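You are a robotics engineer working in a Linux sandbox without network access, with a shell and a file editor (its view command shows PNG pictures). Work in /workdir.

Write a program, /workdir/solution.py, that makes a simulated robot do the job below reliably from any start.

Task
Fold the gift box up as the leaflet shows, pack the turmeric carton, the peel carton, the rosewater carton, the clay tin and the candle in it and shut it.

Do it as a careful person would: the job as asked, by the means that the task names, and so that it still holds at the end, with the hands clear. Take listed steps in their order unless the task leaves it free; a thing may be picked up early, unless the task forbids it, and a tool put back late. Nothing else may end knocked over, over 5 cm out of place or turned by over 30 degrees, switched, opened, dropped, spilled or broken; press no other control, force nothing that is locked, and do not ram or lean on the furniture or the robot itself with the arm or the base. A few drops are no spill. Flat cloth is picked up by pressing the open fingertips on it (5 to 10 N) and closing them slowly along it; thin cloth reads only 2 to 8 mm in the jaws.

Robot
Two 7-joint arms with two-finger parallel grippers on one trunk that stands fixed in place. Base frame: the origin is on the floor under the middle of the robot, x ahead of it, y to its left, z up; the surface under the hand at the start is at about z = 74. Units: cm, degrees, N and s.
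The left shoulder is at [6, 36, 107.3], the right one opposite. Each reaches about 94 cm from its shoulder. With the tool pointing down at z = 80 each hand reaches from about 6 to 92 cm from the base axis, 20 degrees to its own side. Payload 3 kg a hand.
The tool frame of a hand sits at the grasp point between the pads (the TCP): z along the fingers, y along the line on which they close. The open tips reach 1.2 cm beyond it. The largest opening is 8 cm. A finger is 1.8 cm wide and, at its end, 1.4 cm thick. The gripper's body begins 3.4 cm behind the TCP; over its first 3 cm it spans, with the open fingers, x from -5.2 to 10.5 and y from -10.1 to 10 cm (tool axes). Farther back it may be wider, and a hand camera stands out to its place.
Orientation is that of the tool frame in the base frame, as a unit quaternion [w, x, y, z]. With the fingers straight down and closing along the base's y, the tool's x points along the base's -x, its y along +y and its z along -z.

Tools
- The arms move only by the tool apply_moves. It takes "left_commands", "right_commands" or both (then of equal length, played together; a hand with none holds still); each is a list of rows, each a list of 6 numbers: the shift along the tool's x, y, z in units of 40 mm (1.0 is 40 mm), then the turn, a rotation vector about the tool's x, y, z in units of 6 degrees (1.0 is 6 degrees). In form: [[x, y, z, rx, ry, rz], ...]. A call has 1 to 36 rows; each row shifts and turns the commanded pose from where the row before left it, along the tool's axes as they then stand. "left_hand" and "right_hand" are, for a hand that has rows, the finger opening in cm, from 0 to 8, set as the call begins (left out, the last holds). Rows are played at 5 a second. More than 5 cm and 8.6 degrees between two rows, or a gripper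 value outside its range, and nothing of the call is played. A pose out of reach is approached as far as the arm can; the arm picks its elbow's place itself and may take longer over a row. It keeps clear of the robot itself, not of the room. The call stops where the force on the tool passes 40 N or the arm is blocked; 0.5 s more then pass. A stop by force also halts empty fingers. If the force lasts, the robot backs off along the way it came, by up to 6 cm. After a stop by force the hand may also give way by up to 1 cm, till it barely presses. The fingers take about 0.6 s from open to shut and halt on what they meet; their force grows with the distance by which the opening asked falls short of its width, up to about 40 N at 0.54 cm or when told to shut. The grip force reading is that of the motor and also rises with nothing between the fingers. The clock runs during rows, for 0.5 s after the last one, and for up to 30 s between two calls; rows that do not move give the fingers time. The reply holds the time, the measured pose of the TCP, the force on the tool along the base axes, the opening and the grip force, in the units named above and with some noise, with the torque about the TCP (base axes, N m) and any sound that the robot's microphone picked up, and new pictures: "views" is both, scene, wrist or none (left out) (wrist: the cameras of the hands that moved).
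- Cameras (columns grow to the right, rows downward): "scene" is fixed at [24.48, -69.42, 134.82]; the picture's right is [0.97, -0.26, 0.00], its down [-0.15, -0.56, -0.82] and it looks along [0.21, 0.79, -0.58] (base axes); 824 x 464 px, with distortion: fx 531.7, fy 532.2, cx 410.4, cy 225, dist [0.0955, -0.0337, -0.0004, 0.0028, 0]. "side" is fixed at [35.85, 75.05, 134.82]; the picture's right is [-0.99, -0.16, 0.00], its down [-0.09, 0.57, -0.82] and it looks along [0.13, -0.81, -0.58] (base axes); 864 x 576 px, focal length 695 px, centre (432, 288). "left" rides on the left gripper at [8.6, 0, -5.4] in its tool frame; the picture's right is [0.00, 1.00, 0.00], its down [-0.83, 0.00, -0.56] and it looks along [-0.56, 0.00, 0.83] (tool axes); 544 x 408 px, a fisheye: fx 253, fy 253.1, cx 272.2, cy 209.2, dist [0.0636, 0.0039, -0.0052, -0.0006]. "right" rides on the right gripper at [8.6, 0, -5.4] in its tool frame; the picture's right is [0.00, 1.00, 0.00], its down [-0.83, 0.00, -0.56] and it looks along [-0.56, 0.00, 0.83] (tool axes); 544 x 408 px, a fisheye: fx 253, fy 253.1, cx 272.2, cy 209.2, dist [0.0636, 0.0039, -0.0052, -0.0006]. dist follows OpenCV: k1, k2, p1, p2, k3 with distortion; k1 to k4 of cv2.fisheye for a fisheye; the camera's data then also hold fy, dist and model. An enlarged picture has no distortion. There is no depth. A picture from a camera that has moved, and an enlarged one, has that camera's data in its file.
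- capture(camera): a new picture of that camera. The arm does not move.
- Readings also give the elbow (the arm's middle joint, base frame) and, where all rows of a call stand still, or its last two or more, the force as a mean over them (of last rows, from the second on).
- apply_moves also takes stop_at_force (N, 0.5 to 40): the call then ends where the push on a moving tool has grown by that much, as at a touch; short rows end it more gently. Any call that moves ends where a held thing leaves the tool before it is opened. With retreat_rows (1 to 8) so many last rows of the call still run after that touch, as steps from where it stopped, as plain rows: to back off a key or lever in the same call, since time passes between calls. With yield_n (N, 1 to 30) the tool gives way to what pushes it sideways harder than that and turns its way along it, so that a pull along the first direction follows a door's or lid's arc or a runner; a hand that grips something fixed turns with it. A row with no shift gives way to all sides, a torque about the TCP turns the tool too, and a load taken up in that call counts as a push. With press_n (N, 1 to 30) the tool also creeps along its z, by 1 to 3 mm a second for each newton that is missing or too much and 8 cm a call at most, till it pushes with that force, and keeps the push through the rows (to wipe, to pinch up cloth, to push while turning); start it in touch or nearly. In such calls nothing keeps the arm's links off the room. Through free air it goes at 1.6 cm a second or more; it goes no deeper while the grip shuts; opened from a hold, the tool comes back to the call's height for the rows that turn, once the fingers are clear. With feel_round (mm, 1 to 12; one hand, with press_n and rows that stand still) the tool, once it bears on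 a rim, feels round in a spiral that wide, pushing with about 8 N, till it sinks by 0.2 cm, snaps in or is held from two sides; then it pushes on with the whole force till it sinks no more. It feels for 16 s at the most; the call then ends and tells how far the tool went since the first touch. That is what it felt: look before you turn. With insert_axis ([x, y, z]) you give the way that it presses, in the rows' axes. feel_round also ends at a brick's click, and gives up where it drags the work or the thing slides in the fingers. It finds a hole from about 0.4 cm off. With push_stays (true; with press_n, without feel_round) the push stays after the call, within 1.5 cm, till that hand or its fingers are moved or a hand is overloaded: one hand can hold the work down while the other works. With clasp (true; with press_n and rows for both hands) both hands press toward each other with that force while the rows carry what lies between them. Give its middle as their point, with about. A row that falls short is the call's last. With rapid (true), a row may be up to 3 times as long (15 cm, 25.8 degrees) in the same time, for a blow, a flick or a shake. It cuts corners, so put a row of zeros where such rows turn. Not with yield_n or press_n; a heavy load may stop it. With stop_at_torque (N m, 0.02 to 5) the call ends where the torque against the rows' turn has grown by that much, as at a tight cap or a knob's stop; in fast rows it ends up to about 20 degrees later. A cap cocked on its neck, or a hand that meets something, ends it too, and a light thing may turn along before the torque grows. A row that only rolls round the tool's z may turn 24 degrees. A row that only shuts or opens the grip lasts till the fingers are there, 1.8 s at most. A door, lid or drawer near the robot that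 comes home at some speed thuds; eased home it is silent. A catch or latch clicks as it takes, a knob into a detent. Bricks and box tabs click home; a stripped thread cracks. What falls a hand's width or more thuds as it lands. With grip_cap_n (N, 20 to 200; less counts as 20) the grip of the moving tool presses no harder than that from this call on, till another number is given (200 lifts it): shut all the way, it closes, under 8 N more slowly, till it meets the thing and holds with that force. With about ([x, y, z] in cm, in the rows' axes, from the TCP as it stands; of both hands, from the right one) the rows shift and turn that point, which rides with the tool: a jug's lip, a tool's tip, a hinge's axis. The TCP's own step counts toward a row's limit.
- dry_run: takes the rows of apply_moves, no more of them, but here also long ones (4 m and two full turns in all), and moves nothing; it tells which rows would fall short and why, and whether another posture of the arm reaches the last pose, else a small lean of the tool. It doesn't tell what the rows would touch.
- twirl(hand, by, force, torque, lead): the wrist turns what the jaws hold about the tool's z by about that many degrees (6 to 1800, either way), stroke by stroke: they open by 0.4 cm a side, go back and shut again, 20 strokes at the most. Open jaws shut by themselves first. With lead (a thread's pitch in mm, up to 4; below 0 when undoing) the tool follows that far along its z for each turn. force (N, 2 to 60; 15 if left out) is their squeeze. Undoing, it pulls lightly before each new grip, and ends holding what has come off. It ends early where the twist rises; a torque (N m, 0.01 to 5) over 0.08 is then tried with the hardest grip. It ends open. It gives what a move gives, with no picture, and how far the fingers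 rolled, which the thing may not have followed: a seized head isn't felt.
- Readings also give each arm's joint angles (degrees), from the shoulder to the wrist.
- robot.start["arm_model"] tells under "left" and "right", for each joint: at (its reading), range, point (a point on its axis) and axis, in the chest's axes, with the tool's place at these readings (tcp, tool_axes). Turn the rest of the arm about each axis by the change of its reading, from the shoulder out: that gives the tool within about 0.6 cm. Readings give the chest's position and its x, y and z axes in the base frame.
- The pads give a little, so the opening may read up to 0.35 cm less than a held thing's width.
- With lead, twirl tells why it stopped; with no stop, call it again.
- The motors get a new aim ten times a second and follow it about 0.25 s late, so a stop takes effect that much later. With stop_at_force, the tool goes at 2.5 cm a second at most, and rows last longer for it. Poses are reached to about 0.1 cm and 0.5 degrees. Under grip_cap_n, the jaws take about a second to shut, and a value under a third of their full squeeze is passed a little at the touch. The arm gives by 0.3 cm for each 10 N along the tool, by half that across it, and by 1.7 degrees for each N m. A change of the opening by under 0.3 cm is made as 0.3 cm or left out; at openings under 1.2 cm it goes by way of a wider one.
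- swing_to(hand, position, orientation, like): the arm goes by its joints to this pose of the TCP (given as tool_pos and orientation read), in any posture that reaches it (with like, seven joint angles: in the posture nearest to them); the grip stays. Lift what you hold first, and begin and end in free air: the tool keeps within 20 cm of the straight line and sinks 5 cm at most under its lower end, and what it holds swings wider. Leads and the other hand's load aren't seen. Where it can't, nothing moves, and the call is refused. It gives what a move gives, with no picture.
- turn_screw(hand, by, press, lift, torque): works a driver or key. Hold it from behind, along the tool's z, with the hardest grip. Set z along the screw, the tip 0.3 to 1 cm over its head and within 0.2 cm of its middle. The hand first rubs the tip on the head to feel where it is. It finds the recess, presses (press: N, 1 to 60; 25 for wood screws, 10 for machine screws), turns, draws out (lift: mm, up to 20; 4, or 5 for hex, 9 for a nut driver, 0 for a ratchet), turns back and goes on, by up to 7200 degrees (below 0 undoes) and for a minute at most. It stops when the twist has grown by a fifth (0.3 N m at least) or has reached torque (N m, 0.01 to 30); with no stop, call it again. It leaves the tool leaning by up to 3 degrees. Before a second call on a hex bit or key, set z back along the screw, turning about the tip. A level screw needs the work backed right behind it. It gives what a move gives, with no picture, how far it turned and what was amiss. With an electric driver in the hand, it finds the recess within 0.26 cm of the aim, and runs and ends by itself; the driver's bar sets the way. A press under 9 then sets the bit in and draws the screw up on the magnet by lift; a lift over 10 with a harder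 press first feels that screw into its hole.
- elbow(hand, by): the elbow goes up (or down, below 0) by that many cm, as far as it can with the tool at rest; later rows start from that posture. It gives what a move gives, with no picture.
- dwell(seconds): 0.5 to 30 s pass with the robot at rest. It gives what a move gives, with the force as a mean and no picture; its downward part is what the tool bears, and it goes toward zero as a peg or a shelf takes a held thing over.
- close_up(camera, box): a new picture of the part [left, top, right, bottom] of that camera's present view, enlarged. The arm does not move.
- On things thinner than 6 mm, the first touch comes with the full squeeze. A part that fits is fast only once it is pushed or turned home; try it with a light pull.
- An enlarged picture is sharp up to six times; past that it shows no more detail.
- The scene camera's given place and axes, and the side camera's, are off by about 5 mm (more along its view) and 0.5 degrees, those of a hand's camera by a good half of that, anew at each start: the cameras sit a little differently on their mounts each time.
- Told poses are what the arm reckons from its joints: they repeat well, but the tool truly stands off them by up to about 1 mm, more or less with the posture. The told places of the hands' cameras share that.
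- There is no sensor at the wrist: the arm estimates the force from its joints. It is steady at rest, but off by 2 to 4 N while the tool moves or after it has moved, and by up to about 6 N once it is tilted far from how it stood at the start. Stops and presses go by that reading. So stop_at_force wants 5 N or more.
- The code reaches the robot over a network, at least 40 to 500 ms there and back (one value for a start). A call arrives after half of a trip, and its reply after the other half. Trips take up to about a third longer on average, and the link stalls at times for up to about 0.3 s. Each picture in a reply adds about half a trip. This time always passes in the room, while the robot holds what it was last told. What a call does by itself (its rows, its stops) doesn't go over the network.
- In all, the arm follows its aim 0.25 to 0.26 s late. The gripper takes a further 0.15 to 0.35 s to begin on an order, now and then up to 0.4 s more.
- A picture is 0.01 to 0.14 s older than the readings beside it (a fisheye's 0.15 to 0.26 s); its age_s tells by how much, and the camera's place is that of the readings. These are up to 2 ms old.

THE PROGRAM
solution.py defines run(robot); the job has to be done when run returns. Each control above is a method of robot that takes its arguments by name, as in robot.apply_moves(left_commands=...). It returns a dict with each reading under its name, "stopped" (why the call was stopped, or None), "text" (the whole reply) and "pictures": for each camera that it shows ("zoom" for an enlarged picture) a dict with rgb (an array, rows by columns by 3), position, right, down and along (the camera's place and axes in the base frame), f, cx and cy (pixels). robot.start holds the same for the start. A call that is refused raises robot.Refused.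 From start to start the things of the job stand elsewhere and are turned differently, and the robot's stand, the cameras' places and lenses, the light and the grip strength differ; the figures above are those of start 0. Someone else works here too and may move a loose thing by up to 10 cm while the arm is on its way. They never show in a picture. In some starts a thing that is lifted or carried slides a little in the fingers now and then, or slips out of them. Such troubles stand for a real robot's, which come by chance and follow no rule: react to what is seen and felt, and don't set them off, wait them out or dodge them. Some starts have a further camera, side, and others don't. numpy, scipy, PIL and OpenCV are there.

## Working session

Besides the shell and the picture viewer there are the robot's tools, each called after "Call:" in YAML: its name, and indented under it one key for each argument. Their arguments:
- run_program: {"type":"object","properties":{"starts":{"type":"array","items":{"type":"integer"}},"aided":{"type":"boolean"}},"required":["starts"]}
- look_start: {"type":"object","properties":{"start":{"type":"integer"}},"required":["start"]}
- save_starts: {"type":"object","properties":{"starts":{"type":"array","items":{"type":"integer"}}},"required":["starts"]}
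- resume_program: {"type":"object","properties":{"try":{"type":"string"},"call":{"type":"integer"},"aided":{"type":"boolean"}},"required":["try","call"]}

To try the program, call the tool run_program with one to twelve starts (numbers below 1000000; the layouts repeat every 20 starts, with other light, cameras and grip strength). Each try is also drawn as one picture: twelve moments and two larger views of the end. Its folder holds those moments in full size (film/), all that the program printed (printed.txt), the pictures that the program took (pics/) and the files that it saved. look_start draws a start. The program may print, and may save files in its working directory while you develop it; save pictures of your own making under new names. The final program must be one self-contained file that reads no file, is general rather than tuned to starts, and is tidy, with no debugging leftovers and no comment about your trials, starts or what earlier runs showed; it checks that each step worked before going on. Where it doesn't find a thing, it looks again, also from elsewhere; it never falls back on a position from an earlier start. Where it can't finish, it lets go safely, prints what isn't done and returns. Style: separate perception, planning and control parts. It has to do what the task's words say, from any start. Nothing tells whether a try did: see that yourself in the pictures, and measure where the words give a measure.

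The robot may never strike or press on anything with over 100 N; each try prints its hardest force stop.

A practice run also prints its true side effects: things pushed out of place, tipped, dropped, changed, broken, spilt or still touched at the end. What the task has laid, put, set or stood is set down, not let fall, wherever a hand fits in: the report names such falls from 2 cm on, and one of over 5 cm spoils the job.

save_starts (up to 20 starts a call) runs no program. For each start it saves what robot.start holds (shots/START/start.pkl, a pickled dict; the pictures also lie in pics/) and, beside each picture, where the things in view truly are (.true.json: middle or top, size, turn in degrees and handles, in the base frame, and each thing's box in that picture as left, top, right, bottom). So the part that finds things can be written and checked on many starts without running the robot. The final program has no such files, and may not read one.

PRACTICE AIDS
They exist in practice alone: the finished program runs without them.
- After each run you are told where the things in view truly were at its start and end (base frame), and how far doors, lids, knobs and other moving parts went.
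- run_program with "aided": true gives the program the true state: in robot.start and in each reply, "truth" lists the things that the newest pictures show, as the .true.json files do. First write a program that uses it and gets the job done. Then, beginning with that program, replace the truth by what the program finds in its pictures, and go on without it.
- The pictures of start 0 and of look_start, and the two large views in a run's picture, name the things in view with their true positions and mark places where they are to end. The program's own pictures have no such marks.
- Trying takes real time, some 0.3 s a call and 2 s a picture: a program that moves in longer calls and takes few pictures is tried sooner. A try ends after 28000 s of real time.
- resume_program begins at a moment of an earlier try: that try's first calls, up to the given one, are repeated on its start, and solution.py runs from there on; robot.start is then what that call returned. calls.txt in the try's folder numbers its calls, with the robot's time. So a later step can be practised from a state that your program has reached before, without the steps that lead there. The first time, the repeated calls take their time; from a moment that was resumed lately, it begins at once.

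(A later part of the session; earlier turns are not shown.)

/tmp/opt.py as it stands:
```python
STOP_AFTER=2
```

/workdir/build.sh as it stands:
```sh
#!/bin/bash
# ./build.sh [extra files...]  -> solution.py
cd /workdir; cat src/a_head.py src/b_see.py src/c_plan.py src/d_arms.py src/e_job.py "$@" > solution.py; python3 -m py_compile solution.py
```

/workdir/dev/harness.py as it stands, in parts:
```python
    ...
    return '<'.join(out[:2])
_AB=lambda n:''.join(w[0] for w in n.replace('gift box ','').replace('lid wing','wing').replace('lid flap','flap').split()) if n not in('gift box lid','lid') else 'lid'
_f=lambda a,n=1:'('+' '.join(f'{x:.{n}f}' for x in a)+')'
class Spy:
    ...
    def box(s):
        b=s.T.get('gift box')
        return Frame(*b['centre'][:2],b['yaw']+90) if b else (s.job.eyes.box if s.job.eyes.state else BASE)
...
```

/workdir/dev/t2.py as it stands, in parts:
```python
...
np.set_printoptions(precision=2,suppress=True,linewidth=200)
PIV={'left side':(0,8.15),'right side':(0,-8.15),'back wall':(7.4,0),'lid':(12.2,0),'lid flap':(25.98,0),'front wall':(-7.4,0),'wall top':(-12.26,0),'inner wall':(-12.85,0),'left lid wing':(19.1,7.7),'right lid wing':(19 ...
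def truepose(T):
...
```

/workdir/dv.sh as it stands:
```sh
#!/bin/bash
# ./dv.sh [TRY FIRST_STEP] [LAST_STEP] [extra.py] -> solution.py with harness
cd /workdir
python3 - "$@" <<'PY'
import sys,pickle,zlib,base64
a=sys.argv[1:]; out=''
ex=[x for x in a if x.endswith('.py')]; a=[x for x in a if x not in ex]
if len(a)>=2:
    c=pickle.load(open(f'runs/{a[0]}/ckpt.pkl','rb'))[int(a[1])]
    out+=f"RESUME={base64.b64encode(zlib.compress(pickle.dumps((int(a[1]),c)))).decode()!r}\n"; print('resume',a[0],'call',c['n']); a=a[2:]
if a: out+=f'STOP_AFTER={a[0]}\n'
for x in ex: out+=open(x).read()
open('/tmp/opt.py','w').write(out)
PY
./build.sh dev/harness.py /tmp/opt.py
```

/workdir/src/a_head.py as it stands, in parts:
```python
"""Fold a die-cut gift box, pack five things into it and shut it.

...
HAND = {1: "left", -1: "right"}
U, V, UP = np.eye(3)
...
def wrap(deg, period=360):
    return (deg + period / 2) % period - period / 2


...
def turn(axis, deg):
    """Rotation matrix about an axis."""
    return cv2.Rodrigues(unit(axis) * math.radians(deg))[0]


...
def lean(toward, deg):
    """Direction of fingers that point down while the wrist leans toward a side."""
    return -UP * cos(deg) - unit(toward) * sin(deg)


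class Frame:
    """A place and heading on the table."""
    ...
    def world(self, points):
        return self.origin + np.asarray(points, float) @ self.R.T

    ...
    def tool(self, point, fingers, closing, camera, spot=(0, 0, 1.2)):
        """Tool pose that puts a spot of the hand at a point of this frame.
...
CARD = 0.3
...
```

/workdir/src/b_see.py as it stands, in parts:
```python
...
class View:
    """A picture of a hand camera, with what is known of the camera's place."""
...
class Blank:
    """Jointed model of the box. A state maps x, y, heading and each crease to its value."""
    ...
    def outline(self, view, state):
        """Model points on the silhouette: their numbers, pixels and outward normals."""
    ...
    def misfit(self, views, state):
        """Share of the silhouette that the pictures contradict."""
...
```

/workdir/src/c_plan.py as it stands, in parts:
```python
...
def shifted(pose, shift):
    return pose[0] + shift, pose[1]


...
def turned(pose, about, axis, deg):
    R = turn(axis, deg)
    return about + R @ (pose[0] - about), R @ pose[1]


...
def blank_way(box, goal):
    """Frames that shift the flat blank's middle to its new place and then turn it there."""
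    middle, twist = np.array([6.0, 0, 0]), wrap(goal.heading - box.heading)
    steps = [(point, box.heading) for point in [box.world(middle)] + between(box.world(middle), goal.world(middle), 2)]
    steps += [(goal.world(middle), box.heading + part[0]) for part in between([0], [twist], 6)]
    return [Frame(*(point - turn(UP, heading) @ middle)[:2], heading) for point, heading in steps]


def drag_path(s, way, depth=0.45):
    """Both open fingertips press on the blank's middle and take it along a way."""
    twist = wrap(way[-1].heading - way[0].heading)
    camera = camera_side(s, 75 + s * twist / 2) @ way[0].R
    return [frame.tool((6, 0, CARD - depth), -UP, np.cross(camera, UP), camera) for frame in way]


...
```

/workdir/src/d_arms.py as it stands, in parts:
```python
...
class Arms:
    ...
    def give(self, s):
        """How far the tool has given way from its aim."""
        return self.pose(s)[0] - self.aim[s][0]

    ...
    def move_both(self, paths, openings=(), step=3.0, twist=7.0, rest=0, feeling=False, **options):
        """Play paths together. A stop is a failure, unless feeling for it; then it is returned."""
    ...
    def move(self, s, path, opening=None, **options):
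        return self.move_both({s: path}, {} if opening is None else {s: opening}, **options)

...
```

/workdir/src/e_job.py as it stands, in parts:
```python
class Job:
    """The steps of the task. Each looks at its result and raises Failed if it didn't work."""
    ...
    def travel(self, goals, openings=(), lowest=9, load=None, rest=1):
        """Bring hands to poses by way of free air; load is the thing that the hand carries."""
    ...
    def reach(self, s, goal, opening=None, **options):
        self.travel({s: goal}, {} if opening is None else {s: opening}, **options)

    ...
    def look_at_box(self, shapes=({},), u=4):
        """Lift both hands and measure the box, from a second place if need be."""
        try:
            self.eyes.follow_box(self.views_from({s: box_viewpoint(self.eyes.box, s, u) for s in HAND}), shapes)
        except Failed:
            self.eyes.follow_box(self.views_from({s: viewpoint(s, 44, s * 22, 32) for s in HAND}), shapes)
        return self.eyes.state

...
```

```bash
cd /workdir && head -150 runs/053_start3/log.txt | cut -c1-220
```

```text
== 0 find the blank and the things (after call 0)
[1 4s] survey:1006 L t(-2.93 26.59 28.75) e(-0.02 -0.05 -0.05) F(-1 -1 1) o7.99 R t(2.60 -25.06 28.77) e(0.06 0.01 -0.03) F(2 -0 1) o7.99 |
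[4 8s] survey:1006 L t(-11.23 19.72 20.79) e(-0.01 -0.02 -0.01) F(-0 1 -0) o7.99 R t(-7.05 -20.05 20.79) e(-0.01 -0.00 -0.01) F(2 -2 0) o7.99 |
[7 14s] survey:1006 L t(6.63 21.63 20.72) e(-0.04 0.01 -0.08) F(-1 0 1) o7.99 R t(10.87 -18.15 20.77) e(0.01 0.01 -0.03) F(2 -0 -0) o7.99 |
[10 18s] survey:1006 L t(-3.65 14.47 23.78) e(-0.02 -0.03 -0.02) F(-1 1 -1) o7.99 R t(-0.69 -13.29 23.75) e(0.02 0.05 -0.05) F(1 -0 2) o7.99 |
   SEE 2.2s box(45.1 -0.8 -5.5) err(0.03 -0.01)0.5 misfit 0.0000
   THING turmeric carton True (51.6 15.1 163.2) err(-0.12 -0.06)-1
   THING peel carton True (40.8 24.1 158.4) err(-0.14 -0.03)-1
   THING rosewater carton True (50.2 22.2 12.5) err(-0.10 0.03)1
   THING clay tin True (43.7 -24.3 6.3) err(0.07 -0.07)87
   THING candle True (56.2 -22.0 -16.4) err(-0.03 -0.13)-61
== 1 lay the blank ready (after call 12)
[13 23s] clear_hand:1051<pick R t(-0.35 -26.22 22.77) e(0.02 -0.05 -0.05) F(3 1 1) o7.99 |
[14 27s] pick:1074<bring L t(4.80 16.51 4.61) e(0.01 -0.02 -0.04) F(-1 -0 0) o7.99 |
   THING turmeric carton True (51.5 15.1 -15.5) err(-0.20 -0.10)0
[16 28s] pick:1084<bring L t(4.69 16.43 2.64) e(-0.01 -0.05 -0.01) F(-2 1 0) o5.0 |
[17 30s] pick:1085<bring L t(4.70 16.43 0.62) e(-0.00 -0.05 -0.03) F(-1 2 1) o5.0 |
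[18 33s] pick:1085<bring L t(4.70 16.43 0.63) e(-0.00 -0.05 -0.02) F(-1 2 1) o3.49 | turmeric(51.6 15.0 74.9)y-16t0
[19 34s] carry:1094<bring L t(4.70 16.42 3.26) e(-0.00 -0.06 0.01) F(-1 0 -1) o3.49 | turmeric(51.7 15.0 77.5)y-16t0
[20 37s] carry:1096<bring L t(13.61 22.34 3.20) e(-0.02 -0.01 -0.05) F(-1 0 0) o3.49 | turmeric(61.2 20.0 77.5)y0t0
[21 39s] set_down:1105<bring L t(13.63 22.37 0.61) e(-0.00 0.02 0.11) F(-0 0 1) o3.49 | turmeric(61.2 20.0 74.9)y0t0 stopped in row 8 (left hand): the force on the tool changed by as much as was asked; the commanded pose
[22 42s] set_down:1107<bring L t(13.59 22.37 7.11) e(-0.04 -0.00 0.00) F(-2 1 -1) o4.19 |
[23 44s] bring:1126<set_aside L t(13.68 22.33 9.67) e(0.04 -0.02 0.02) F(-0 1 -1) o7.98 |
   THING turmeric carton True (61.0 19.9 -0.1) err(-0.17 -0.07)-0
[25 48s] clear_hand:1051<pick L t(-6.00 27.10 22.83) e(-0.04 -0.01 0.01) F(-2 -0 -1) o7.98 |
[26 50s] pick:1074<bring R t(13.20 -19.93 4.59) e(-0.04 0.03 -0.06) F(0 -0 4) o7.99 | candle(54.4 -31.3 74.8)y-132t0
[27] capture | candle(54.4 -31.6 74.8)y-132t0
   THING candle True (54.6 -30.1 1.6) err(0.24 1.49)-46
[28 52s] clear_hand:1051<pick L t(-5.97 27.07 22.81) e(-0.01 -0.04 -0.01) F(-1 -0 -1) o7.98 |
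[29 54s] pick:1074<bring R t(12.51 -28.16 4.64) e(-0.03 -0.02 -0.01) F(1 -1 1) o7.99 |
   THING candle True (54.3 -31.6 -5.4) err(-0.07 -0.03)-53
[31 56s] clear_hand:1051<pick L t(-5.96 27.05 22.81) e(0.01 -0.06 -0.01) F(-1 -1 -1) o7.98 |
[32 57s] pick:1074<bring R t(12.43 -29.64 4.65) e(0.02 0.05 0.00) F(0 0 1) o7.99 |
   THING candle True (54.4 -31.6 2.5) err(-0.04 0.00)-46
[34 59s] pick:1084<bring R t(12.43 -29.63 2.58) e(0.01 0.03 -0.07) F(1 0 1) o5.1 |
[35 61s] pick:1085<bring R t(12.39 -29.67 0.64) e(-0.04 -0.01 -0.01) F(2 -0 3) o5.1 |
[36 64s] pick:1085<bring R t(12.38 -29.67 0.64) e(-0.05 -0.01 -0.01) F(2 -0 3) o3.57 |
[37 65s] carry:1094<bring R t(12.35 -29.64 3.22) e(-0.07 0.02 -0.03) F(1 -1 -1) o3.57 | candle(54.3 -31.5 77.4)y-132t0
[38 67s] carry:1096<bring R t(12.26 -22.01 3.22) e(-0.01 0.03 -0.03) F(-0 -1 1) o3.57 | candle(55.0 -23.9 77.4)y-169t0
[39 69s] set_down:1105<bring R t(12.28 -21.95 0.64) e(0.01 0.08 0.14) F(1 0 2) o3.57 | candle(55.0 -23.9 74.8)y-169t0
[40 72s] set_down:1107<bring R t(12.22 -22.01 6.98) e(-0.05 0.02 -0.02) F(1 -0 1) o4.27 |
[41 74s] bring:1126<set_aside R t(12.21 -22.03 9.62) e(-0.06 0.00 -0.03) F(-0 1 1) o7.97 |
   THING candle True (55.0 -23.9 -6.9) err(0.01 -0.05)-18
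[43 76s] clear_hand:1051<place_blank L t(-5.96 27.07 22.81) e(0.00 -0.04 -0.01) F(-1 -1 -2) o7.98 |
[44 79s] place_blank:1048 R t(5.94 0.04 2.83) e(-0.08 0.00 -0.02) F(1 -1 2) o7.97 |
   STAYED True 0.0s misfit 0.0001
[46 82s] place_blank:1048 R t(5.95 -0.03 0.34) e(0.01 0.04 0.49) F(-2 -2 13) o7.97 |
[47 85s] place_blank:1048 R t(4.29 -0.02 0.32) e(0.18 0.18 0.47) F(5 0 10) o7.94 | box(41.9 -1.5 74.1)y-6t0
[48 86s] place_blank:1048 R t(4.13 -0.16 1.85) e(-0.08 0.03 0.00) F(1 1 0) o7.97 |
[49 90s] look_at_box:965<place_blank L t(2.19 15.44 21.81) e(-0.02 -0.13 -0.02) F(-2 0 0) o7.98 R t(2.19 -15.90 21.80) e(-0.02 0.04 -0.03) F(2 -0 2) o7.97 |
   SEE 0.1s box(41.8 -1.6 -5.5) err(-0.01 -0.12)0.5 misfit 0.0000
[52 92s] clear_hand:1051<place_blank L t(-2.77 28.12 22.83) e(-0.01 -0.03 0.01) F(-0 1 -1) o7.98 |
[53 96s] place_blank:1048 R t(6.02 0.00 2.88) e(0.04 0.07 0.03) F(-1 -1 -1) o7.97 |
   STAYED True 0.0s misfit 0.0001
[55 98s] place_blank:1048 R t(6.04 -0.02 0.32) e(0.04 0.05 0.47) F(1 -3 12) o7.95 |
[56 100s] place_blank:1048 R t(5.45 0.01 0.35) e(0.24 0.18 0.50) F(3 1 11) o7.94 | box(40.8 -1.4 74.1)y-6t0
[57 101s] place_blank:1048 R t(5.22 -0.05 1.90) e(-0.08 0.02 0.05) F(1 3 0) o7.97 |
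[58 105s] look_at_box:965<place_blank L t(3.30 15.59 21.79) e(-0.01 -0.09 -0.04) F(-1 -0 -1) o7.98 R t(3.25 -15.71 21.90) e(-0.06 0.12 0.07) F(2 0 1) o7.97 |
   SEE 0.1s box(40.7 -1.5 -5.7) err(-0.01 -0.02)0.3 misfit 0.0000
== 2 fold the sides up (after call 60)
[61 109s] hold_down:1145<fold_flap R t(-6.17 -3.48 3.57) e(-0.05 0.04 0.05) F(1 0 1) o7.97 |
   STAYED True 0.0s misfit 0.0018
[63 111s] hold_down:1147<fold_flap R t(-6.09 -3.47 0.80) e(0.00 0.04 0.88) F(-4 -4 22) o7.88 |
[64 116s] lift_edge:1152<fold_flap L t(-0.11 10.21 2.14) e(-0.05 0.01 -0.02) F(-1 -0 -1) o6.52 |
[65 120s] lift_edge:1154<fold_flap L t(-0.16 9.56 0.23) e(-0.02 0.25 0.12) F(-2 8 4) o6.62 |
[66 122s] lift_edge:1155<fold_flap L t(-0.14 9.41 1.28) e(0.02 0.48 -0.14) F(-0 15 -1) o6.69 | box(40.8 -1.6 74.1)y-6t0 ls=13
[67 124s] lift_edge:1156<fold_flap L t(-0.15 10.39 1.41) e(0.02 0.00 -0.01) F(1 0 -0) o6.52 | ls=0
[68 127s] lift_edge:1154<fold_flap L t(-0.10 9.62 0.22) e(0.07 0.12 0.11) F(-1 5 6) o6.58 |
[69 130s] lift_edge:1155<fold_flap L t(-0.10 9.09 2.21) e(0.06 0.44 -0.10) F(1 12 -0) o6.66 | ls=24
[70 132s] lift_edge:1156<fold_flap L t(-0.17 10.38 2.18) e(-0.00 -0.01 -0.13) F(-1 -0 -1) o6.52 | ls=6
[71 136s] lift_edge:1154<fold_flap L t(-0.09 9.77 0.22) e(0.07 0.26 0.11) F(-0 6 6) o6.59 |
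[72 142s] lift_edge:1155<fold_flap L t(-0.19 7.75 4.15) e(-0.03 0.12 -0.16) F(0 3 -3) o6.57 | ls=54
[73 144s] lift_edge:1156<fold_flap L t(-0.15 10.44 3.76) e(0.02 0.05 -0.10) F(-1 -0 -1) o6.52 | ls=24
[74 151s] push_over:1162<fold_flap L t(-0.22 14.93 2.20) e(-0.03 0.10 -0.15) F(-1 0 -0) o0.0 |
[75 154s] push_over:1163<fold_flap L t(-0.26 10.85 3.37) e(0.02 0.14 -0.08) F(-2 5 1) o0.0 | ls=67
[76 158s] push_over:1166<fold_flap L t(-0.28 6.20 2.14) e(-0.03 0.37 0.41) F(-5 13 16) o0.0 | ls=145 lfe=-21 lbe=-21
[77 164s] push_over:1168<fold_flap L t(-0.25 6.03 1.90) e(-0.00 0.20 0.17) F(-2 9 8) o0.0 R t(-6.10 -3.42 0.79) e(0.19 0.01 0.87) F(-1 -5 23) o7.92 | ls=150 lfe=-42 lbe=-42
[78 167s] push_over:1169<fold_flap L t(-0.30 11.38 5.21) e(-0.03 0.08 -0.14) F(-0 0 0) o0.0 | ls=88 lfe=-20 lbe=-20
[79 170s] look_at_box:965<fold_flap L t(1.78 15.87 21.70) e(-0.03 0.04 -0.13) F(-1 0 -1) o7.99 R t(1.98 -15.64 21.89) e(0.03 0.03 0.06) F(-0 0 1) o7.97 |
   SEE 0.6s box(40.8 -1.6 -5.6) err(-0.04 -0.04)0.4 misfit 0.0080 ls=57/88 lfe=0/-20 lbe=0/-20
[82 174s] hold_down:1145<fold_flap R t(-6.16 -3.46 3.60) e(-0.01 0.09 0.07) F(2 -2 2) o7.97 |
   STAYED True 0.0s misfit 0.0078
[84 177s] hold_down:1147<fold_flap R t(-6.04 -3.45 0.78) e(0.07 0.10 0.86) F(-3 -2 22) o7.9 |
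[85 183s] push_over:1162<fold_flap L t(-0.19 14.78 2.22) e(-0.05 0.07 -0.13) F(0 0 -0) o0.0 |
[86 186s] push_over:1163<fold_flap L t(-0.11 10.65 3.40) e(0.01 0.03 -0.05) F(-0 1 -1) o0.0 |
[87 190s] push_over:1166<fold_flap L t(-0.08 6.05 1.98) e(0.00 0.32 0.25) F(-5 11 11) o0.0 | ls=149 lfe=-35 lbe=-35
[88 197s] push_over:1168<fold_flap L t(-0.05 5.94 1.82) e(0.03 0.21 0.09) F(-4 7 6) o0.0 R t(-5.99 -3.44 0.78) e(0.12 0.11 0.86) F(-1 -1 21) o7.91 | ls=152 lfe=-49 lbe=-49
[89 199s] push_over:1169<fold_flap L t(-0.15 11.30 5.23) e(-0.03 0.10 -0.12) F(-0 0 -1) o0.0 | ls=90 lfe=-26 lbe=-26
[90 202s] look_at_box:965<fold_flap L t(1.82 15.75 21.70) e(-0.02 0.02 -0.13) F(-0 -0 -1) o7.98 R t(2.12 -15.73 21.94) e(0.05 0.05 0.11) F(1 -1 1) o7.97 |
   SEE 0.6s box(40.7 -1.7 -5.6) err(-0.05 -0.08)0.4 misfit 0.0137 ls=94/90 lfe=0/-26 lbe=0/-26
[93 207s] hold_down:1145<fold_flap L t(-6.19 3.37 3.37) e(0.01 0.02 -0.16) F(-1 -0 0) o7.98 |
   STAYED False 0.0s misfit 0.1076
   LETGO Failed('the box has been moved')
[95 210s] let_go:980<_lg L t(-5.73 4.70 8.15) e(-0.01 0.06 -0.03) F(-1 1 -1) o7.98 |
[96 213s] look_at_box:965<fold_flap L t(1.85 15.80 21.84) e(0.00 0.12 0.01) F(-1 1 -0) o7.98 R t(2.06 -15.81 21.81) e(0.00 0.01 -0.02) F(-0 -1 1) o7.97 |
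   SEE 0.6s box(40.7 -1.7 -5.6) err(-0.05 -0.09)0.4 misfit 0.0141 ls=94/90 lfe=0/-26 lbe=0/-26
[99 217s] hold_down:1145<fold_flap L t(-6.20 3.38 3.52) e(0.00 0.05 -0.01) F(-2 1 -0) o7.98 |
   STAYED False 0.0s misfit 0.1098
   LETGO Failed('the box has been moved')
[101 220s] let_go:980<_lg L t(-5.68 4.72 8.37) e(0.06 0.03 0.05) F(-1 1 -1) o7.98 |
[102 223s] look_at_box:965<fold_flap L t(1.94 15.63 21.86) e(0.11 -0.04 0.03) F(-0 -1 -1) o7.98 R t(2.06 -15.80 21.81) e(0.00 0.02 -0.02) F(1 0 3) o7.97 |
   SEE 0.6s box(40.8 -1.7 -5.6) err(-0.04 -0.07)0.4 misfit 0.0141 ls=94/90 lfe=0/-26 lbe=0/-26
[105 227s] hold_down:1145<fold_flap L t(-6.12 3.29 3.50) e(0.07 -0.06 -0.03) F(-1 0 -1) o7.98 |
   STAYED False 0.0s misfit 0.1058
   LETGO Failed('the box has been moved')
[107 230s] let_go:980<_lg L t(-5.71 4.62 8.35) e(-0.05 0.04 0.04) F(-1 -1 -1) o7.98 |
[108 233s] look_at_box:965<fold_flap L t(1.88 15.73 21.90) e(0.03 0.03 0.07) F(-1 0 -1) o7.98 R t(2.05 -15.81 21.92) e(-0.01 -0.01 0.09) F(1 -0 1) o7.97 |
   SEE 0.7s box(40.7 -1.6 -5.6) err(-0.05 -0.04)0.4 misfit 0.0138 ls=94/90 lfe=0/-26 lbe=0/-26
[111 237s] hold_down:1145<fold_flap L t(-6.24 3.38 3.59) e(-0.04 0.00 0.06) F(-0 -0 0) o7.98 |
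   STAYED False 0.0s misfit 0.1021
   LETGO Failed('the box has been moved')
[113 240s] let_go:980<_lg L t(-5.74 4.75 8.34) e(0.01 0.07 -0.05) F(-2 -1 -0) o7.98 |
[114 243s] look_at_box:965<fold_flap L t(1.82 15.75 21.88) e(-0.03 0.03 0.05) F(-1 -0 0) o7.98 R t(2.06 -15.81 21.78) e(0.01 -0.02 -0.05) F(0 1 2) o7.97 |
   SEE 0.6s box(40.8 -1.7 -5.6) err(-0.03 -0.08)0.4 misfit 0.0141 ls=94/90 lfe=0/-26 lbe=0/-26
   LETGO Failed('folding the right side: the box has been moved')
```

```bash
cd /workdir && cat > dev/rp.py <<'EOF'
"""replay helpers"""
import sys,pickle,time
exec(open('/workdir/src/a_head.py').read()+open('/workdir/src/b_see.py').read())
np.set_printoptions(precision=2,suppress=True,linewidth=200)
TN={'left wing':'left lid wing','right wing':'right lid wing','flap':'lid flap'}
AB=lambda n:''.join(w[0] for w in n.split()) if n!='lid' else n
def load(run):
    out={}
    for n,w,h,p,T,state,mounts in pickle.load(open(f'/workdir/runs/{run}/pics.pkl','rb')):
        p['rgb']=cv2.imdecode(np.frombuffer(p['rgb'],np.uint8),1); out[n]=dict(n=n,where=w,hand=h,pic=p,T=T,state=state,mounts=mounts)
    return out
def view(d): return View(d['hand'],d['pic'],d['mounts'][d['hand']])
def truestate(d):
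    T=d['T']; b=T['gift box']; s=dict(x=b['centre'][0],y=b['centre'][1],heading=wrap(b['yaw']+90))
    for c in Blank.CREASES: s[c]=T.get('gift box '+TN.get(c,c),{'now':0})['now']
    return s
def draw(d,state,blank,k=2):
    v=view(d); im=cv2.resize(d['pic']['rgb'],None,fx=k,fy=k,interpolation=cv2.INTER_CUBIC)
    if state:
        i,p,nm=blank.outline(v,state)
        for q in p: cv2.circle(im,tuple(np.round((q+.5)*k-.5).astype(int).tolist()),1,(255,0,0),-1)
    cv2.putText(im,str(d['n']),(5,20),0,.7,(255,255,255),2)
    return im
def save(ims,name,cols=2):
    ims=list(ims)+[ims[0]*0]*(-len(ims)%cols)
    cv2.imwrite(f'/workdir/v/{name}.png',np.vstack([np.hstack(ims[i:i+cols]) for i in range(0,len(ims),cols)])[...,::-1])
EOF
python3 - <<'EOF'
exec(open('/workdir/dev/rp.py').read())
D=load('053_start3'); B=Blank()
save([draw(D[n],truestate(D[n]),B,1.5) for n in(80,81,94,62)],'a')
for n in (80,81,94,62): print(n,B.misfit([view(D[n])],truestate(D[n])))
import pickle
C=pickle.load(open('/workdir/runs/053_start3/calls.pkl','rb'))
for n,name,w,k,r in C:
    if 'left_joint angles' in r and ('look' in w or 'survey' in w or n in(64,74,76,61,93)): print(n,w,r['left_joint angles'],r['right_joint angles'])
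EOF
```

```text
80 0.0
81 0.0
94 0.0011718333865984873
62 0.0017428441332098163
1 survey:1006 [21.9, -23.4, -7.2, 147.7, -3.6, 55.6, -72.6] [19.4, -23.3, -5.0, 147.7, -2.2, 55.3, -73.8]
4 survey:1006 [14.8, -27.7, 14.9, 163.9, 9.9, 43.5, 10.9] [12.8, -28.0, 17.2, 163.9, 11.5, 43.5, 9.5]
7 survey:1006 [24.2, 1.8, -5.7, 134.3, 0.1, 44.0, -151.5] [21.7, 1.8, -3.3, 134.3, 0.2, 43.9, -151.9]
10 survey:1006 [25.4, -13.6, 5.4, 146.7, 1.5, 46.8, -60.4] [23.3, -13.5, 7.5, 146.7, 2.5, 46.9, -61.2]
49 look_at_box:965<place_blank [23.3, -8.9, 3.5, 146.4, 18.3, 39.7, -83.0] [29.7, -17.9, -5.7, 156.2, 15.0, 36.6, -71.6]
58 look_at_box:965<place_blank [23.8, -8.9, 3.0, 146.5, 18.3, 39.5, -83.1] [29.9, -18.0, -5.7, 156.2, 14.3, 36.4, -70.8]
61 hold_down:1145<fold_flap [23.8, -8.9, 3.0, 146.5, 18.3, 39.5, -83.1] [42.3, 17.8, 10.1, 148.3, 64.7, 10.5, -96.6]
64 lift_edge:1152<fold_flap [14.7, 23.3, 17.4, 145.3, -21.3, 11.7, 45.7] [38.7, 24.3, 15.1, 144.7, 75.1, 5.0, -107.3]
74 push_over:1162<fold_flap [-26.1, 32.3, 42.4, 146.5, -56.7, 13.6, -28.7] [38.3, 24.4, 15.3, 144.6, 75.5, 4.9, -107.9]
76 push_over:1166<fold_flap [-13.3, 36.3, 41.9, 139.2, -56.8, 16.7, -18.4] [38.2, 24.4, 15.3, 144.6, 75.5, 4.9, -107.9]
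79 look_at_box:965<fold_flap [-82.2, 35.0, 106.3, 148.0, -33.6, 43.4, -45.0] [28.8, -19.7, -3.7, 157.8, 15.1, 36.9, -70.4]
90 look_at_box:965<fold_flap [-82.7, 33.3, 106.9, 147.9, -31.1, 42.6, -46.5] [30.4, -19.7, -5.6, 157.6, 14.1, 37.0, -70.1]
93 hold_down:1145<fold_flap [-10.2, 31.7, 44.2, 147.4, -36.6, 9.6, -30.9] [30.4, -19.6, -5.6, 157.6, 14.1, 37.0, -70.1]
96 look_at_box:965<fold_flap [-83.3, 32.9, 107.5, 148.0, -30.2, 42.4, -47.2] [30.5, -19.9, -5.8, 158.1, 14.3, 36.4, -70.8]
102 look_at_box:965<fold_flap [-83.5, 31.6, 108.0, 147.8, -28.7, 41.9, -48.4] [30.5, -19.9, -5.8, 158.1, 14.3, 36.4, -70.8]
108 look_at_box:965<fold_flap [-84.5, 30.7, 109.0, 148.0, -27.1, 41.7, -49.5] [30.4, -20.0, -5.7, 158.1, 14.2, 36.4, -70.3]
114 look_at_box:965<fold_flap [-85.6, 29.6, 110.2, 148.3, -25.7, 41.1, -49.8] [30.3, -19.8, -5.5, 158.1, 13.8, 36.2, -70.2]
```

View /workdir/v/a.png

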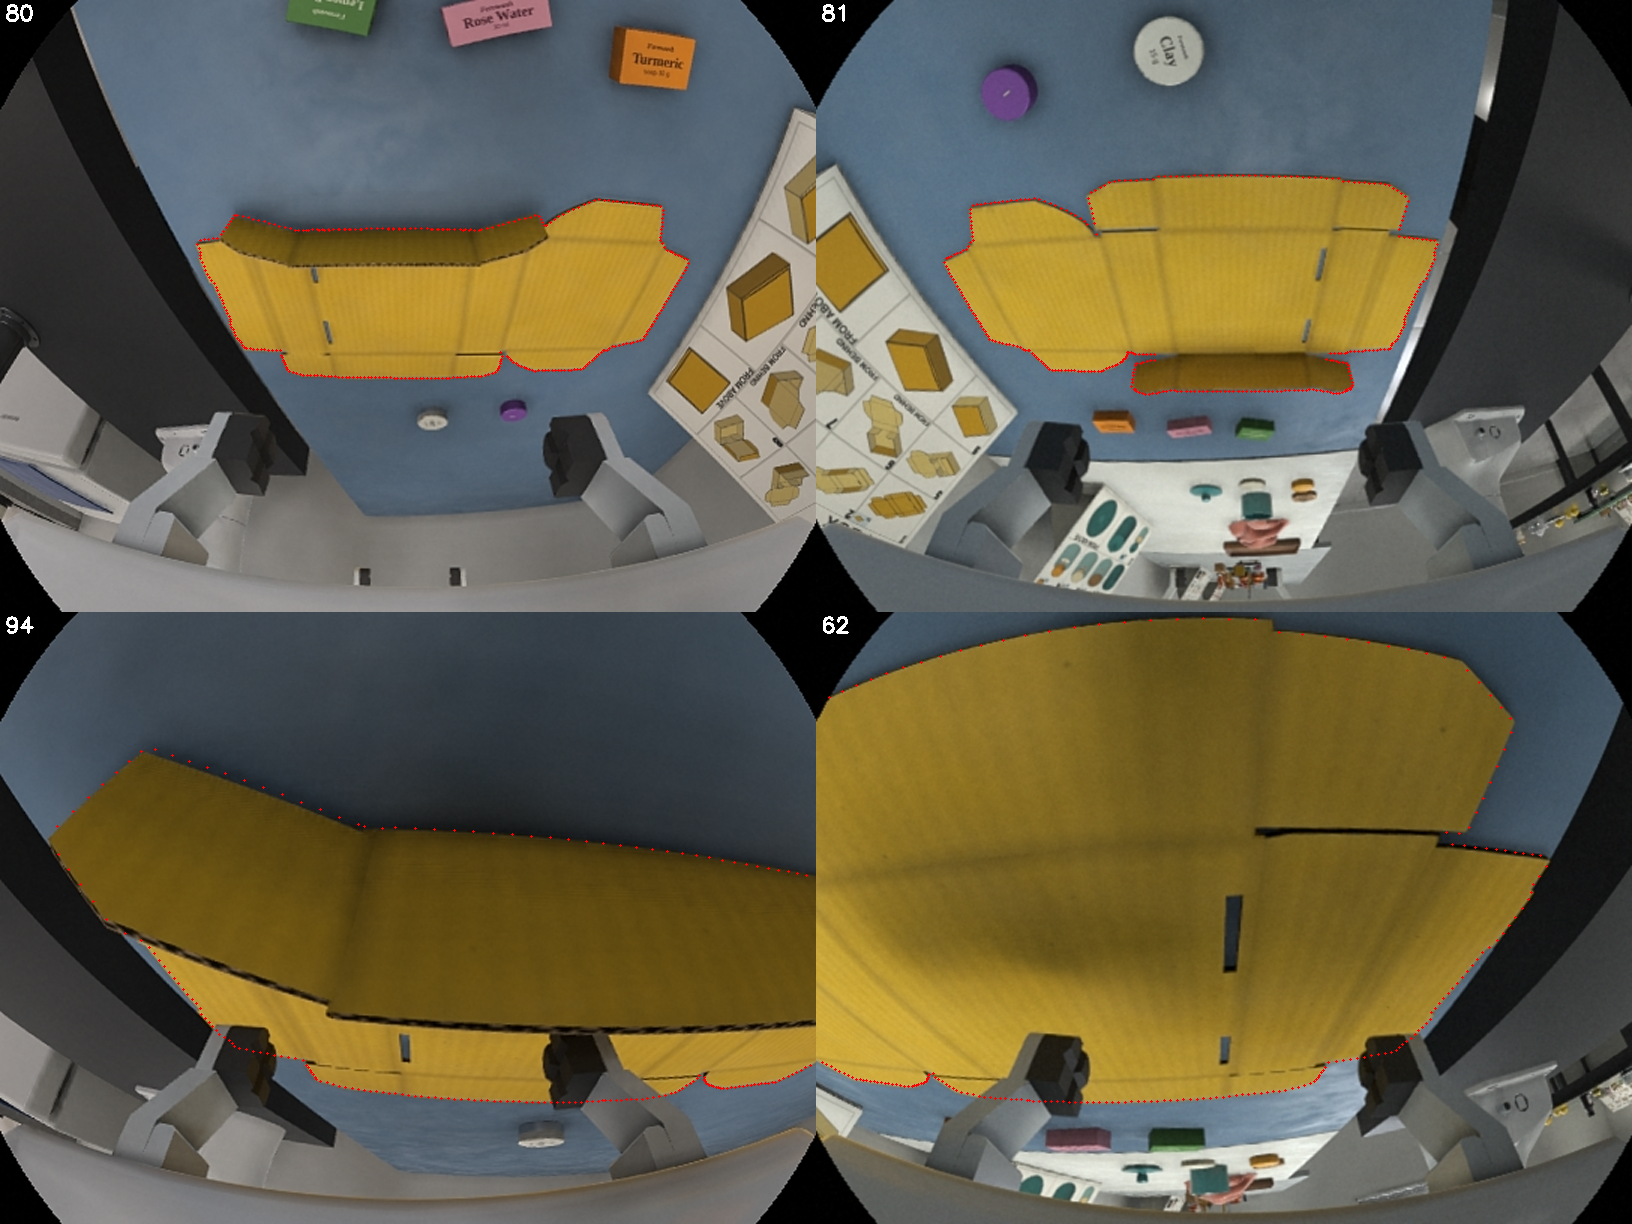

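```bash
cd /workdir && cat > /tmp/x.py <<'EOF'
def _exp(job):
    arms=job.arms
    def trial(tag,du,dv,dh,depth,step,twist):
        B=SPY.box(); m=B.world((6,0,0)); h=B.heading+dh; G=Frame(*(m+B.R@np.array([du,dv,0])-turn(UP,h)@np.array([6,0,0]))[:2],h)
        path=drag_path(-1,blank_way(B,G),depth)
        job.reach(-1,shifted(path[0],3*UP),8)
        arms.move(-1,[shifted(path[0],UP),path[0]],step=.5,rest=1)
        arms.move(-1,path,step=step,twist=twist); F=arms.reading['right_wrist_force']
        arms.move(-1,[shifted(path[-1],2*UP)],step=.7)
        C=SPY.box(); print(tag,depth,step,'asked',du,dv,dh,'got',_f((C.world((6,0,0))-m)@B.R),round(wrap(C.heading-B.heading)),F)
    trial('a',5,0,0,.15,.8,4); trial('b',-5,0,0,.9,.8,4); trial('c',5,0,0,.45,2,4); trial('d',-5,0,0,.45,.3,4); trial('e',0,-4,0,.45,.8,4); trial('e',0,4,0,.2,2,4)
    trial('f',0,0,18,.45,.8,6); trial('g',0,0,-18,.12,.8,6)
    def two(dh,depth,tw):
        B=SPY.box(); m=B.world((8,0,0)); paths={}
        for s,u in((1,21),(-1,-5)):
            p=B.tool((u,0,CARD-depth),lean(s*V,10),U,s*V); paths[s]=[turned(p,m,UP,a) for a in np.linspace(0,dh,7)]
        job.travel({s:shifted(p[0],3*UP) for s,p in paths.items()},{1:0,-1:0})
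        arms.move_both({s:[shifted(p[0],UP),p[0]] for s,p in paths.items()},step=.5,rest=1)
        arms.move_both(paths,twist=tw)
        arms.move_both({s:[shifted(p[-1],2*UP)] for s,p in paths.items()},step=.7)
        C=SPY.box(); print('two',depth,dh,'got',_f((C.world((8,0,0))-m)@B.R),round(wrap(C.heading-B.heading)))
    two(-18,.4,3); two(18,.2,6)
    job.look_at_box()
    for s in HAND:
        print(arms.reading[HAND[s]+'_joint angles']); p,R=arms.aim[s]; x,y,z,w=Rotation.from_matrix(R).as_quat()
        arms.reading=job.robot.swing_to(hand=HAND[s],position=p.tolist(),orientation=[w,x,y,z],like=[22,-10,0,147,0,45,-70]); print(arms.reading[HAND[s]+'_joint angles'],arms.give(s),arms.reading['time_s'])
Job.fold_sides=_exp
EOF
./dv.sh 053_start3 2 2 /tmp/x.py
```

```text
resume 053_start3 call 60
```

Call:
resume_program:
  try: "053_start3"
  call: 60
  aided: true

```text
start 3: the program ran to its end; ended at 131 s after 12 calls; force stops 1, the hardest at 40 N; side effects: none; picture: runs/054_start3/film.png
truly, at the start (base frame, cm): gift box middle [45.1, -0.8, 74.1], turned -96.0 degrees; turmeric carton middle [51.7, 15.2, 74.9], turned -16.0 degrees; gift box inside top [45.3, -0.8, 74.3], turned -96.0 degrees; peel carton middle [40.9, 24.1, 74.9], turned 159.0 degrees; rosewater carton middle [50.3, 22.2, 74.9], turned 11.0 degrees; clay tin middle [43.6, -24.2, 74.8], turned 99.0 degrees; candle middle [56.2, -21.9, 74.8], turned -135.0 degrees; gift box left side middle [46.2, 9.8, 74.1], turned to -0.0 degrees (shut 90.0, open 0.0); gift box left front ear middle [36.3, 10.7, 74.1], turned to -0.0 degrees (shut 90.0, open 0.0); gift box left back ear middle [55.9, 8.8, 74.1], turned to 0.0 degrees (shut 90.0, open 0.0); gift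 box right back ear middle [53.8, -12.2, 74.1], turned to 0.0 degrees (shut 90.0, open 0.0); gift box right side middle [44.1, -11.3, 74.1], turned to -0.0 degrees (shut 90.0, open 0.0); gift box right lid wing middle [63.5, -12.2, 74.1], turned to 0.0 degrees (shut 90.0, open 0.0); gift box right front ear middle [34.2, -10.3, 74.1], turned to -0.0 degrees (shut 90.0, open 0.0); gift box left lid wing middle [65.4, 6.8, 74.1], turned to 0.0 degrees (shut 90.0, open 0.0); gift box front wall middle [35.4, 0.2, 74.1], turned to -0.0 degrees (shut 90.0, open 0.0)
truly, at the end (base frame, cm): gift box middle [41.5, -1.3, 74.2], turned -96.0 degrees; turmeric carton middle [61.2, 20.0, 74.9], turned 0.0 degrees; gift box inside top [41.7, -1.3, 74.3], turned -96.0 degrees; peel carton middle [40.9, 24.1, 74.9], turned 159.0 degrees; rosewater carton middle [50.3, 22.2, 74.9], turned 11.0 degrees; clay tin middle [43.6, -24.2, 74.8], turned 99.0 degrees; candle middle [55.0, -23.9, 74.8], turned -169.0 degrees; gift box back wall middle [51.3, -2.3, 74.2], turned to -0.0 degrees (shut 90.0, open 0.0); gift box left back ear middle [52.3, 8.2, 74.2], turned to 0.0 degrees (shut 90.0, open 0.0); gift box right back ear middle [50.1, -12.8, 74.2], turned to 0.0 degrees (shut 90.0, open 0.0); gift box left side middle [42.6, 9.2, 74.2], turned to 0.0 degrees (shut 90.0, open 0.0); gift box right side middle [40.4, -11.8, 74.2], turned to 0.0 degrees (shut 90.0, open 0.0); gift box lid middle [60.5, -3.3, 74.1], turned to 0.0 degrees (shut 90.0, open 0.0); gift box left lid wing middle [61.8, 6.2, 74.2], turned to 0.0 degrees (shut 90.0, open 0.0); gift box right lid wing middle [59.8, -12.8, 74.2], turned to 0.0 degrees (shut 90.0, open 0.0); gift box front wall middle [31.7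, -0.2, 74.1], turned to 0.0 degrees (shut 90.0, open 0.0)
truly, parts that move: gift box left side turns from 90 (shut) to 0 (open) degrees: -0 at the start, -0 to -0 on the way, 0 at the end; gift box left front ear turns from 90 (shut) to 0 (open) degrees: -0 at the start, -0 to -0 on the way, 0 at the end; gift box left back ear turns from 90 (shut) to 0 (open) degrees: 0 at the start, 0 to 0 on the way, 0 at the end; gift box right back ear turns from 90 (shut) to 0 (open) degrees: 0 at the start, 0 to 0 on the way, 0 at the end; gift box right side turns from 90 (shut) to 0 (open) degrees: -0 at the start, -0 to -0 on the way, 0 at the end; gift box right lid wing turns from 90 (shut) to 0 (open) degrees: 0 at the start, 0 to 0 on the way, 0 at the end; gift box right front ear turns from 90 (shut) to 0 (open) degrees: -0 at the start, -0 to -0 on the way, 0 at the end; gift box left lid wing turns from 90 (shut) to 0 (open) degrees: 0 at the start, 0 to 0 on the way, 0 at the end
a 0.15 0.8 asked 5 0 0 got (3.0 0.2 0.0) 0 [-1.3, -2.6, 7.8]
b 0.9 0.8 asked -5 0 0 got (-3.4 -0.1 0.0) 0 [7.6, -3.4, 18.8]
  [71] let go: a move was stopped (stopped in row 4 (right hand): the force on the tool passed its limit at 40 N (the readings are from after the stop); the commanded pose is now the measured one)
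Stopped: a move was stopped (stopped in row 4 (right hand): the force on the tool passed its limit at 40 N (the readings are from after the stop); the commanded pose is now the measured one). Not done: fold the sides up
calls 72 time 130.6
```

```bash
cd /workdir && sed -i "s/trial('a',5,0,0,.15,.8,4); trial('b',-5,0,0,.9,.8,4); trial('c',5,0,0,.45,2,4); trial('d',-5,0,0,.45,.3,4); trial('e',0,-4,0,.45,.8,4); trial('e',0,4,0,.2,2,4)/trial('d',3,0,0,.45,.2,4); trial('e',-3,0,0,.9,.2,4); trial('e',0,-3,0,.6,.5,4); trial('e',0,3,0,.6,.5,4)/; s/trial('f',0,0,18,.45,.8,6); trial('g',0,0,-18,.12,.8,6)/trial('f',0,0,18,.45,.8,4); trial('g',0,0,-18,.2,.8,2)/; s/two(-18,.4,3); two(18,.2,6)/two(-18,.4,2); two(18,.2,3)/" /tmp/x.py && ./dv.sh 053_start3 2 2 /tmp/x.py
```

```text
resume 053_start3 call 60
```

Call:
resume_program:
  try: "053_start3"
  call: 60
  aided: true

```text
start 3: the program ran to its end; ended at 182 s after 37 calls; force stops 0; side effects: none; picture: runs/055_start3/film.png
truly, at the start (base frame, cm): gift box middle [45.1, -0.8, 74.1], turned -96.0 degrees; turmeric carton middle [51.7, 15.2, 74.9], turned -16.0 degrees; gift box inside top [45.3, -0.8, 74.3], turned -96.0 degrees; peel carton middle [40.9, 24.1, 74.9], turned 159.0 degrees; rosewater carton middle [50.3, 22.2, 74.9], turned 11.0 degrees; clay tin middle [43.6, -24.2, 74.8], turned 99.0 degrees; candle middle [56.2, -21.9, 74.8], turned -135.0 degrees; gift box left side middle [46.2, 9.8, 74.1], turned to -0.0 degrees (shut 90.0, open 0.0); gift box left front ear middle [36.3, 10.7, 74.1], turned to -0.0 degrees (shut 90.0, open 0.0); gift box left back ear middle [55.9, 8.8, 74.1], turned to 0.0 degrees (shut 90.0, open 0.0); gift box right back ear middle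 [53.8, -12.2, 74.1], turned to 0.0 degrees (shut 90.0, open 0.0); gift box right side middle [44.1, -11.3, 74.1], turned to -0.0 degrees (shut 90.0, open 0.0); gift box right lid wing middle [63.5, -12.2, 74.1], turned to 0.0 degrees (shut 90.0, open 0.0); gift box right front ear middle [34.2, -10.3, 74.1], turned to -0.0 degrees (shut 90.0, open 0.0); gift box left lid wing middle [65.4, 6.8, 74.1], turned to 0.0 degrees (shut 90.0, open 0.0); gift box front wall middle [35.4, 0.2, 74.1], turned to -0.0 degrees (shut 90.0, open 0.0)
truly, at the end (base frame, cm): gift box middle [41.1, -1.0, 74.2], turned -99.0 degrees; turmeric carton middle [61.2, 20.0, 74.9], turned 0.0 degrees; gift box inside top [41.3, -1.0, 74.3], turned -99.0 degrees; peel carton middle [40.9, 24.1, 74.9], turned 159.0 degrees; rosewater carton middle [50.3, 22.2, 74.9], turned 11.0 degrees; clay tin middle [43.6, -24.2, 74.8], turned 99.0 degrees; candle middle [55.0, -23.9, 74.8], turned -169.0 degrees; gift box left side middle [42.8, 9.5, 74.2], turned to 0.0 degrees (shut 90.0, open 0.0); gift box right side middle [39.5, -11.4, 74.2], turned to 0.0 degrees (shut 90.0, open 0.0); gift box right back ear middle [49.2, -12.9, 74.2], turned to 0.0 degrees (shut 90.0, open 0.0); gift box left back ear middle [52.4, 7.9, 74.2], turned to 0.0 degrees (shut 90.0, open 0.0); gift box left front ear middle [32.9, 11.0, 74.2], turned to 0.0 degrees (shut 90.0, open 0.0); gift box right front ear middle [29.6, -9.8, 74.2], turned to 0.0 degrees (shut 90.0, open 0.0); gift box right lid wing middle [58.9, -13.4, 74.2], turned to 0.1 degrees (shut 90.0, open 0.0); gift box back wall middle [50.8, -2.5, 74.2], turned to -0.0 degrees (shut 90.0, open 0.0); gift box left lid wing middle [61.8, 5.4,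 74.2], turned to 0.1 degrees (shut 90.0, open 0.0)
truly, parts that move: gift box left side turns from 90 (shut) to 0 (open) degrees: -0 at the start, -0 to -0 on the way, 0 at the end; gift box left front ear turns from 90 (shut) to 0 (open) degrees: -0 at the start, -0 to -0 on the way, 0 at the end; gift box left back ear turns from 90 (shut) to 0 (open) degrees: 0 at the start, 0 to 0 on the way, 0 at the end; gift box right back ear turns from 90 (shut) to 0 (open) degrees: 0 at the start, 0 to 0 on the way, 0 at the end; gift box right side turns from 90 (shut) to 0 (open) degrees: -0 at the start, -0 to -0 on the way, 0 at the end; gift box right lid wing turns from 90 (shut) to 0 (open) degrees: 0 at the start, 0 to 0.1 on the way, 0.1 at the end; gift box right front ear turns from 90 (shut) to 0 (open) degrees: -0 at the start, -0 to -0 on the way, 0 at the end; gift box left lid wing turns from 90 (shut) to 0 (open) degrees: 0 at the start, 0 to 0.1 on the way, 0.1 at the end
d 0.45 0.2 asked 3 0 0 got (2.3 0.3 0.0) 0 [-4.9, -0.1, 12.5]
e 0.9 0.2 asked -3 0 0 got (-2.3 -0.0 0.0) 0 [9.3, -0.2, 18.6]
e 0.6 0.5 asked 0 -3 0 got (-0.0 -2.5 0.0) 0 [0.6, 4.5, 13.0]
e 0.6 0.5 asked 0 3 0 got (0.2 2.6 0.0) 0 [1.6, -7.0, 14.4]
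f 0.45 0.8 asked 0 0 18 got (-0.0 -0.4 0.0) 1 [0.9, 1.2, 7.2]
g 0.2 0.8 asked 0 0 -18 got (-0.0 -0.0 0.0) -2 [1.3, -2.7, 7.7]
two 0.4 -18 got (0.1 -0.2 0.0) -13
two 0.2 18 got (0.0 0.4 0.0) 11
[22.4, -7.9, 3.8, 145.1, 18.6, 40.3, -83.6]
[30.0, -8.0, -4.0, 145.4, 17.0, 39.8, -82.7] [-0.01313328  0.04151947 -0.02      ] 180.5
[14.5, -16.8, 9.8, 154.4, 21.4, 38.3, -76.4]
[30.1, -16.6, -6.6, 154.9, 14.1, 36.8, -71.3] [ 0.01712477 -0.00890848  0.03      ] 181.8
The box is folded, packed and shut.
calls 97 time 181.8
```

```bash
cd /workdir && python3 - <<'EOF'
import json,glob,math
for n in range(20):
    T={t['name']:t for f in glob.glob(f'shots/{n}/pics/*.true.json') for t in json.load(open(f))['things']}
    print(n,[(k[:4],*T[k]['centre'][:2],round(math.hypot(T[k]['centre'][0]-6,abs(T[k]['centre'][1])-36))) for k in('turmeric carton','peel carton','rosewater carton','clay tin','candle') if k in T])
EOF
grep -n "def blank_way" -A22 src/c_plan.py | head -5
```

```text
0 [('turm', 46.2, 22.1, 43), ('peel', 37.5, 28.2, 32), ('rose', 64.0, 24.2, 59), ('clay', 29.1, -24.7, 26), ('cand', 38.3, -23.6, 35)]
1 [('turm', 46.4, 21.2, 43), ('peel', 33.0, 26.4, 29), ('rose', 49.2, 30.7, 44), ('clay', 38.4, -21.9, 35), ('cand', 55.4, -25.6, 50)]
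2 [('turm', 31.6, 9.7, 37), ('peel', 32.9, 19.5, 32), ('rose', 47.5, 27.4, 42), ('clay', 40.5, -24.0, 37), ('cand', 52.4, -22.4, 48)]
3 [('turm', 51.7, 15.2, 50), ('peel', 40.9, 24.1, 37), ('rose', 50.3, 22.2, 46), ('clay', 43.6, -24.2, 39), ('cand', 56.2, -21.9, 52)]
4 [('turm', 55.4, 15.5, 53), ('peel', 49.4, 26.0, 45), ('rose', 41.0, 19.1, 39), ('clay', 56.5, -21.1, 53), ('cand', 32.1, -18.3, 32)]
5 [('turm', 50.8, 23.8, 46), ('peel', 34.7, 24.2, 31), ('rose', 29.8, 16.3, 31), ('clay', 49.5, -20.5, 46), ('cand', 61.8, -22.3, 57)]
6 [('turm', 28.7, 16.6, 30), ('peel', 63.9, 6.2, 65), ('rose', 41.1, 25.8, 37), ('clay', 50.6, -28.1, 45), ('cand', 51.9, -37.3, 46)]
7 [('turm', 45.3, 9.9, 47), ('peel', 42.9, 22.0, 39), ('rose', 31.1, 10.3, 36), ('clay', 50.4, -39.5, 45), ('cand', 39.8, -39.1, 34)]
8 [('turm', 29.4, 23.0, 27), ('peel', 43.1, 24.5, 39), ('rose', 51.8, 15.8, 50), ('clay', 48.2, -28.8, 43), ('cand', 38.8, -20.8, 36)]
9 [('turm', 32.3, 29.8, 27), ('peel', 54.7, 31.2, 49), ('rose', 64.1, 12.5, 63), ('clay', 29.3, -19.2, 29), ('cand', 33.7, -28.7, 29)]
10 [('turm', 41.7, 31.3, 36), ('peel', 45.2, 21.4, 42), ('rose', 32.2, 23.8, 29), ('clay', 30.3, -17.3, 31), ('cand', 42.2, -20.9, 39)]
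11 [('turm', 50.7, 40.5, 45), ('peel', 49.1, 24.5, 45), ('rose', 63.1, 26.4, 58), ('clay', 28.8, -12.1, 33), ('cand', 51.6, -18.2, 49)]
12 [('turm', 31.9, 24.2, 28), ('peel', 34.4, 9.8, 39), ('rose', 51.7, 16.7, 50), ('clay', 46.4, -30.3, 41), ('cand', 32.7, -38.6, 27)]
13 [('turm', 36.4, 18.2, 35), ('peel', 70.5, 25.2, 65), ('rose', 48.9, 23.9, 45), ('clay', 46.0, -22.2, 42), ('cand', 59.6, -26.4, 54)]
14 [('turm', 64.6, 14.8, 62), ('peel', 44.2, 17.5, 42), ('rose', 40.0, 26.2, 35), ('clay', 29.9, -23.5, 27), ('cand', 44.6, -27.7, 39)]
15 [('turm', 29.7, 27.7, 25), ('peel', 59.2, 26.0, 54), ('rose', 40.0, 21.5, 37), ('clay', 30.7, -30.5, 25), ('cand', 58.5, -23.5, 54)]
16 [('turm', 49.4, 37.4, 43), ('peel', 65.0, 25.5, 60), ('rose', 33.4, 36.3, 27), ('clay', 42.1, -9.8, 45), ('cand', 63.1, -18.9, 60)]
17 [('turm', 26.0, 17.1, 28), ('peel', 32.1, 30.0, 27), ('rose', 58.2, 23.2, 54), ('clay', 44.2, -16.4, 43), ('cand', 59.4, -25.9, 54)]
18 [('turm', 45.3, 32.9, 39), ('peel', 63.1, 17.7, 60), ('rose', 31.4, 27.5, 27), ('clay', 53.8, -29.4, 48), ('cand', 31.2, -29.0, 26)]
19 [('turm', 57.7, 22.1, 54), ('peel', 41.5, 16.8, 40), ('rose', 28.4, 13.1, 32), ('clay', 44.5, -23.9, 40), ('cand', 68.1, -19.4, 64)]
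93:def blank_way(box, goal):
94-    """Frames that shift the flat blank's middle to its new place and then turn it there."""
95-    middle, twist = np.array([6.0, 0, 0]), wrap(goal.heading - box.heading)
96-    steps = [(point, box.heading) for point in [box.world(middle)] + between(box.world(middle), goal.world(middle), 2)]
97-    steps += [(goal.world(middle), box.heading + part[0]) for part in between([0], [twist], 6)]
```

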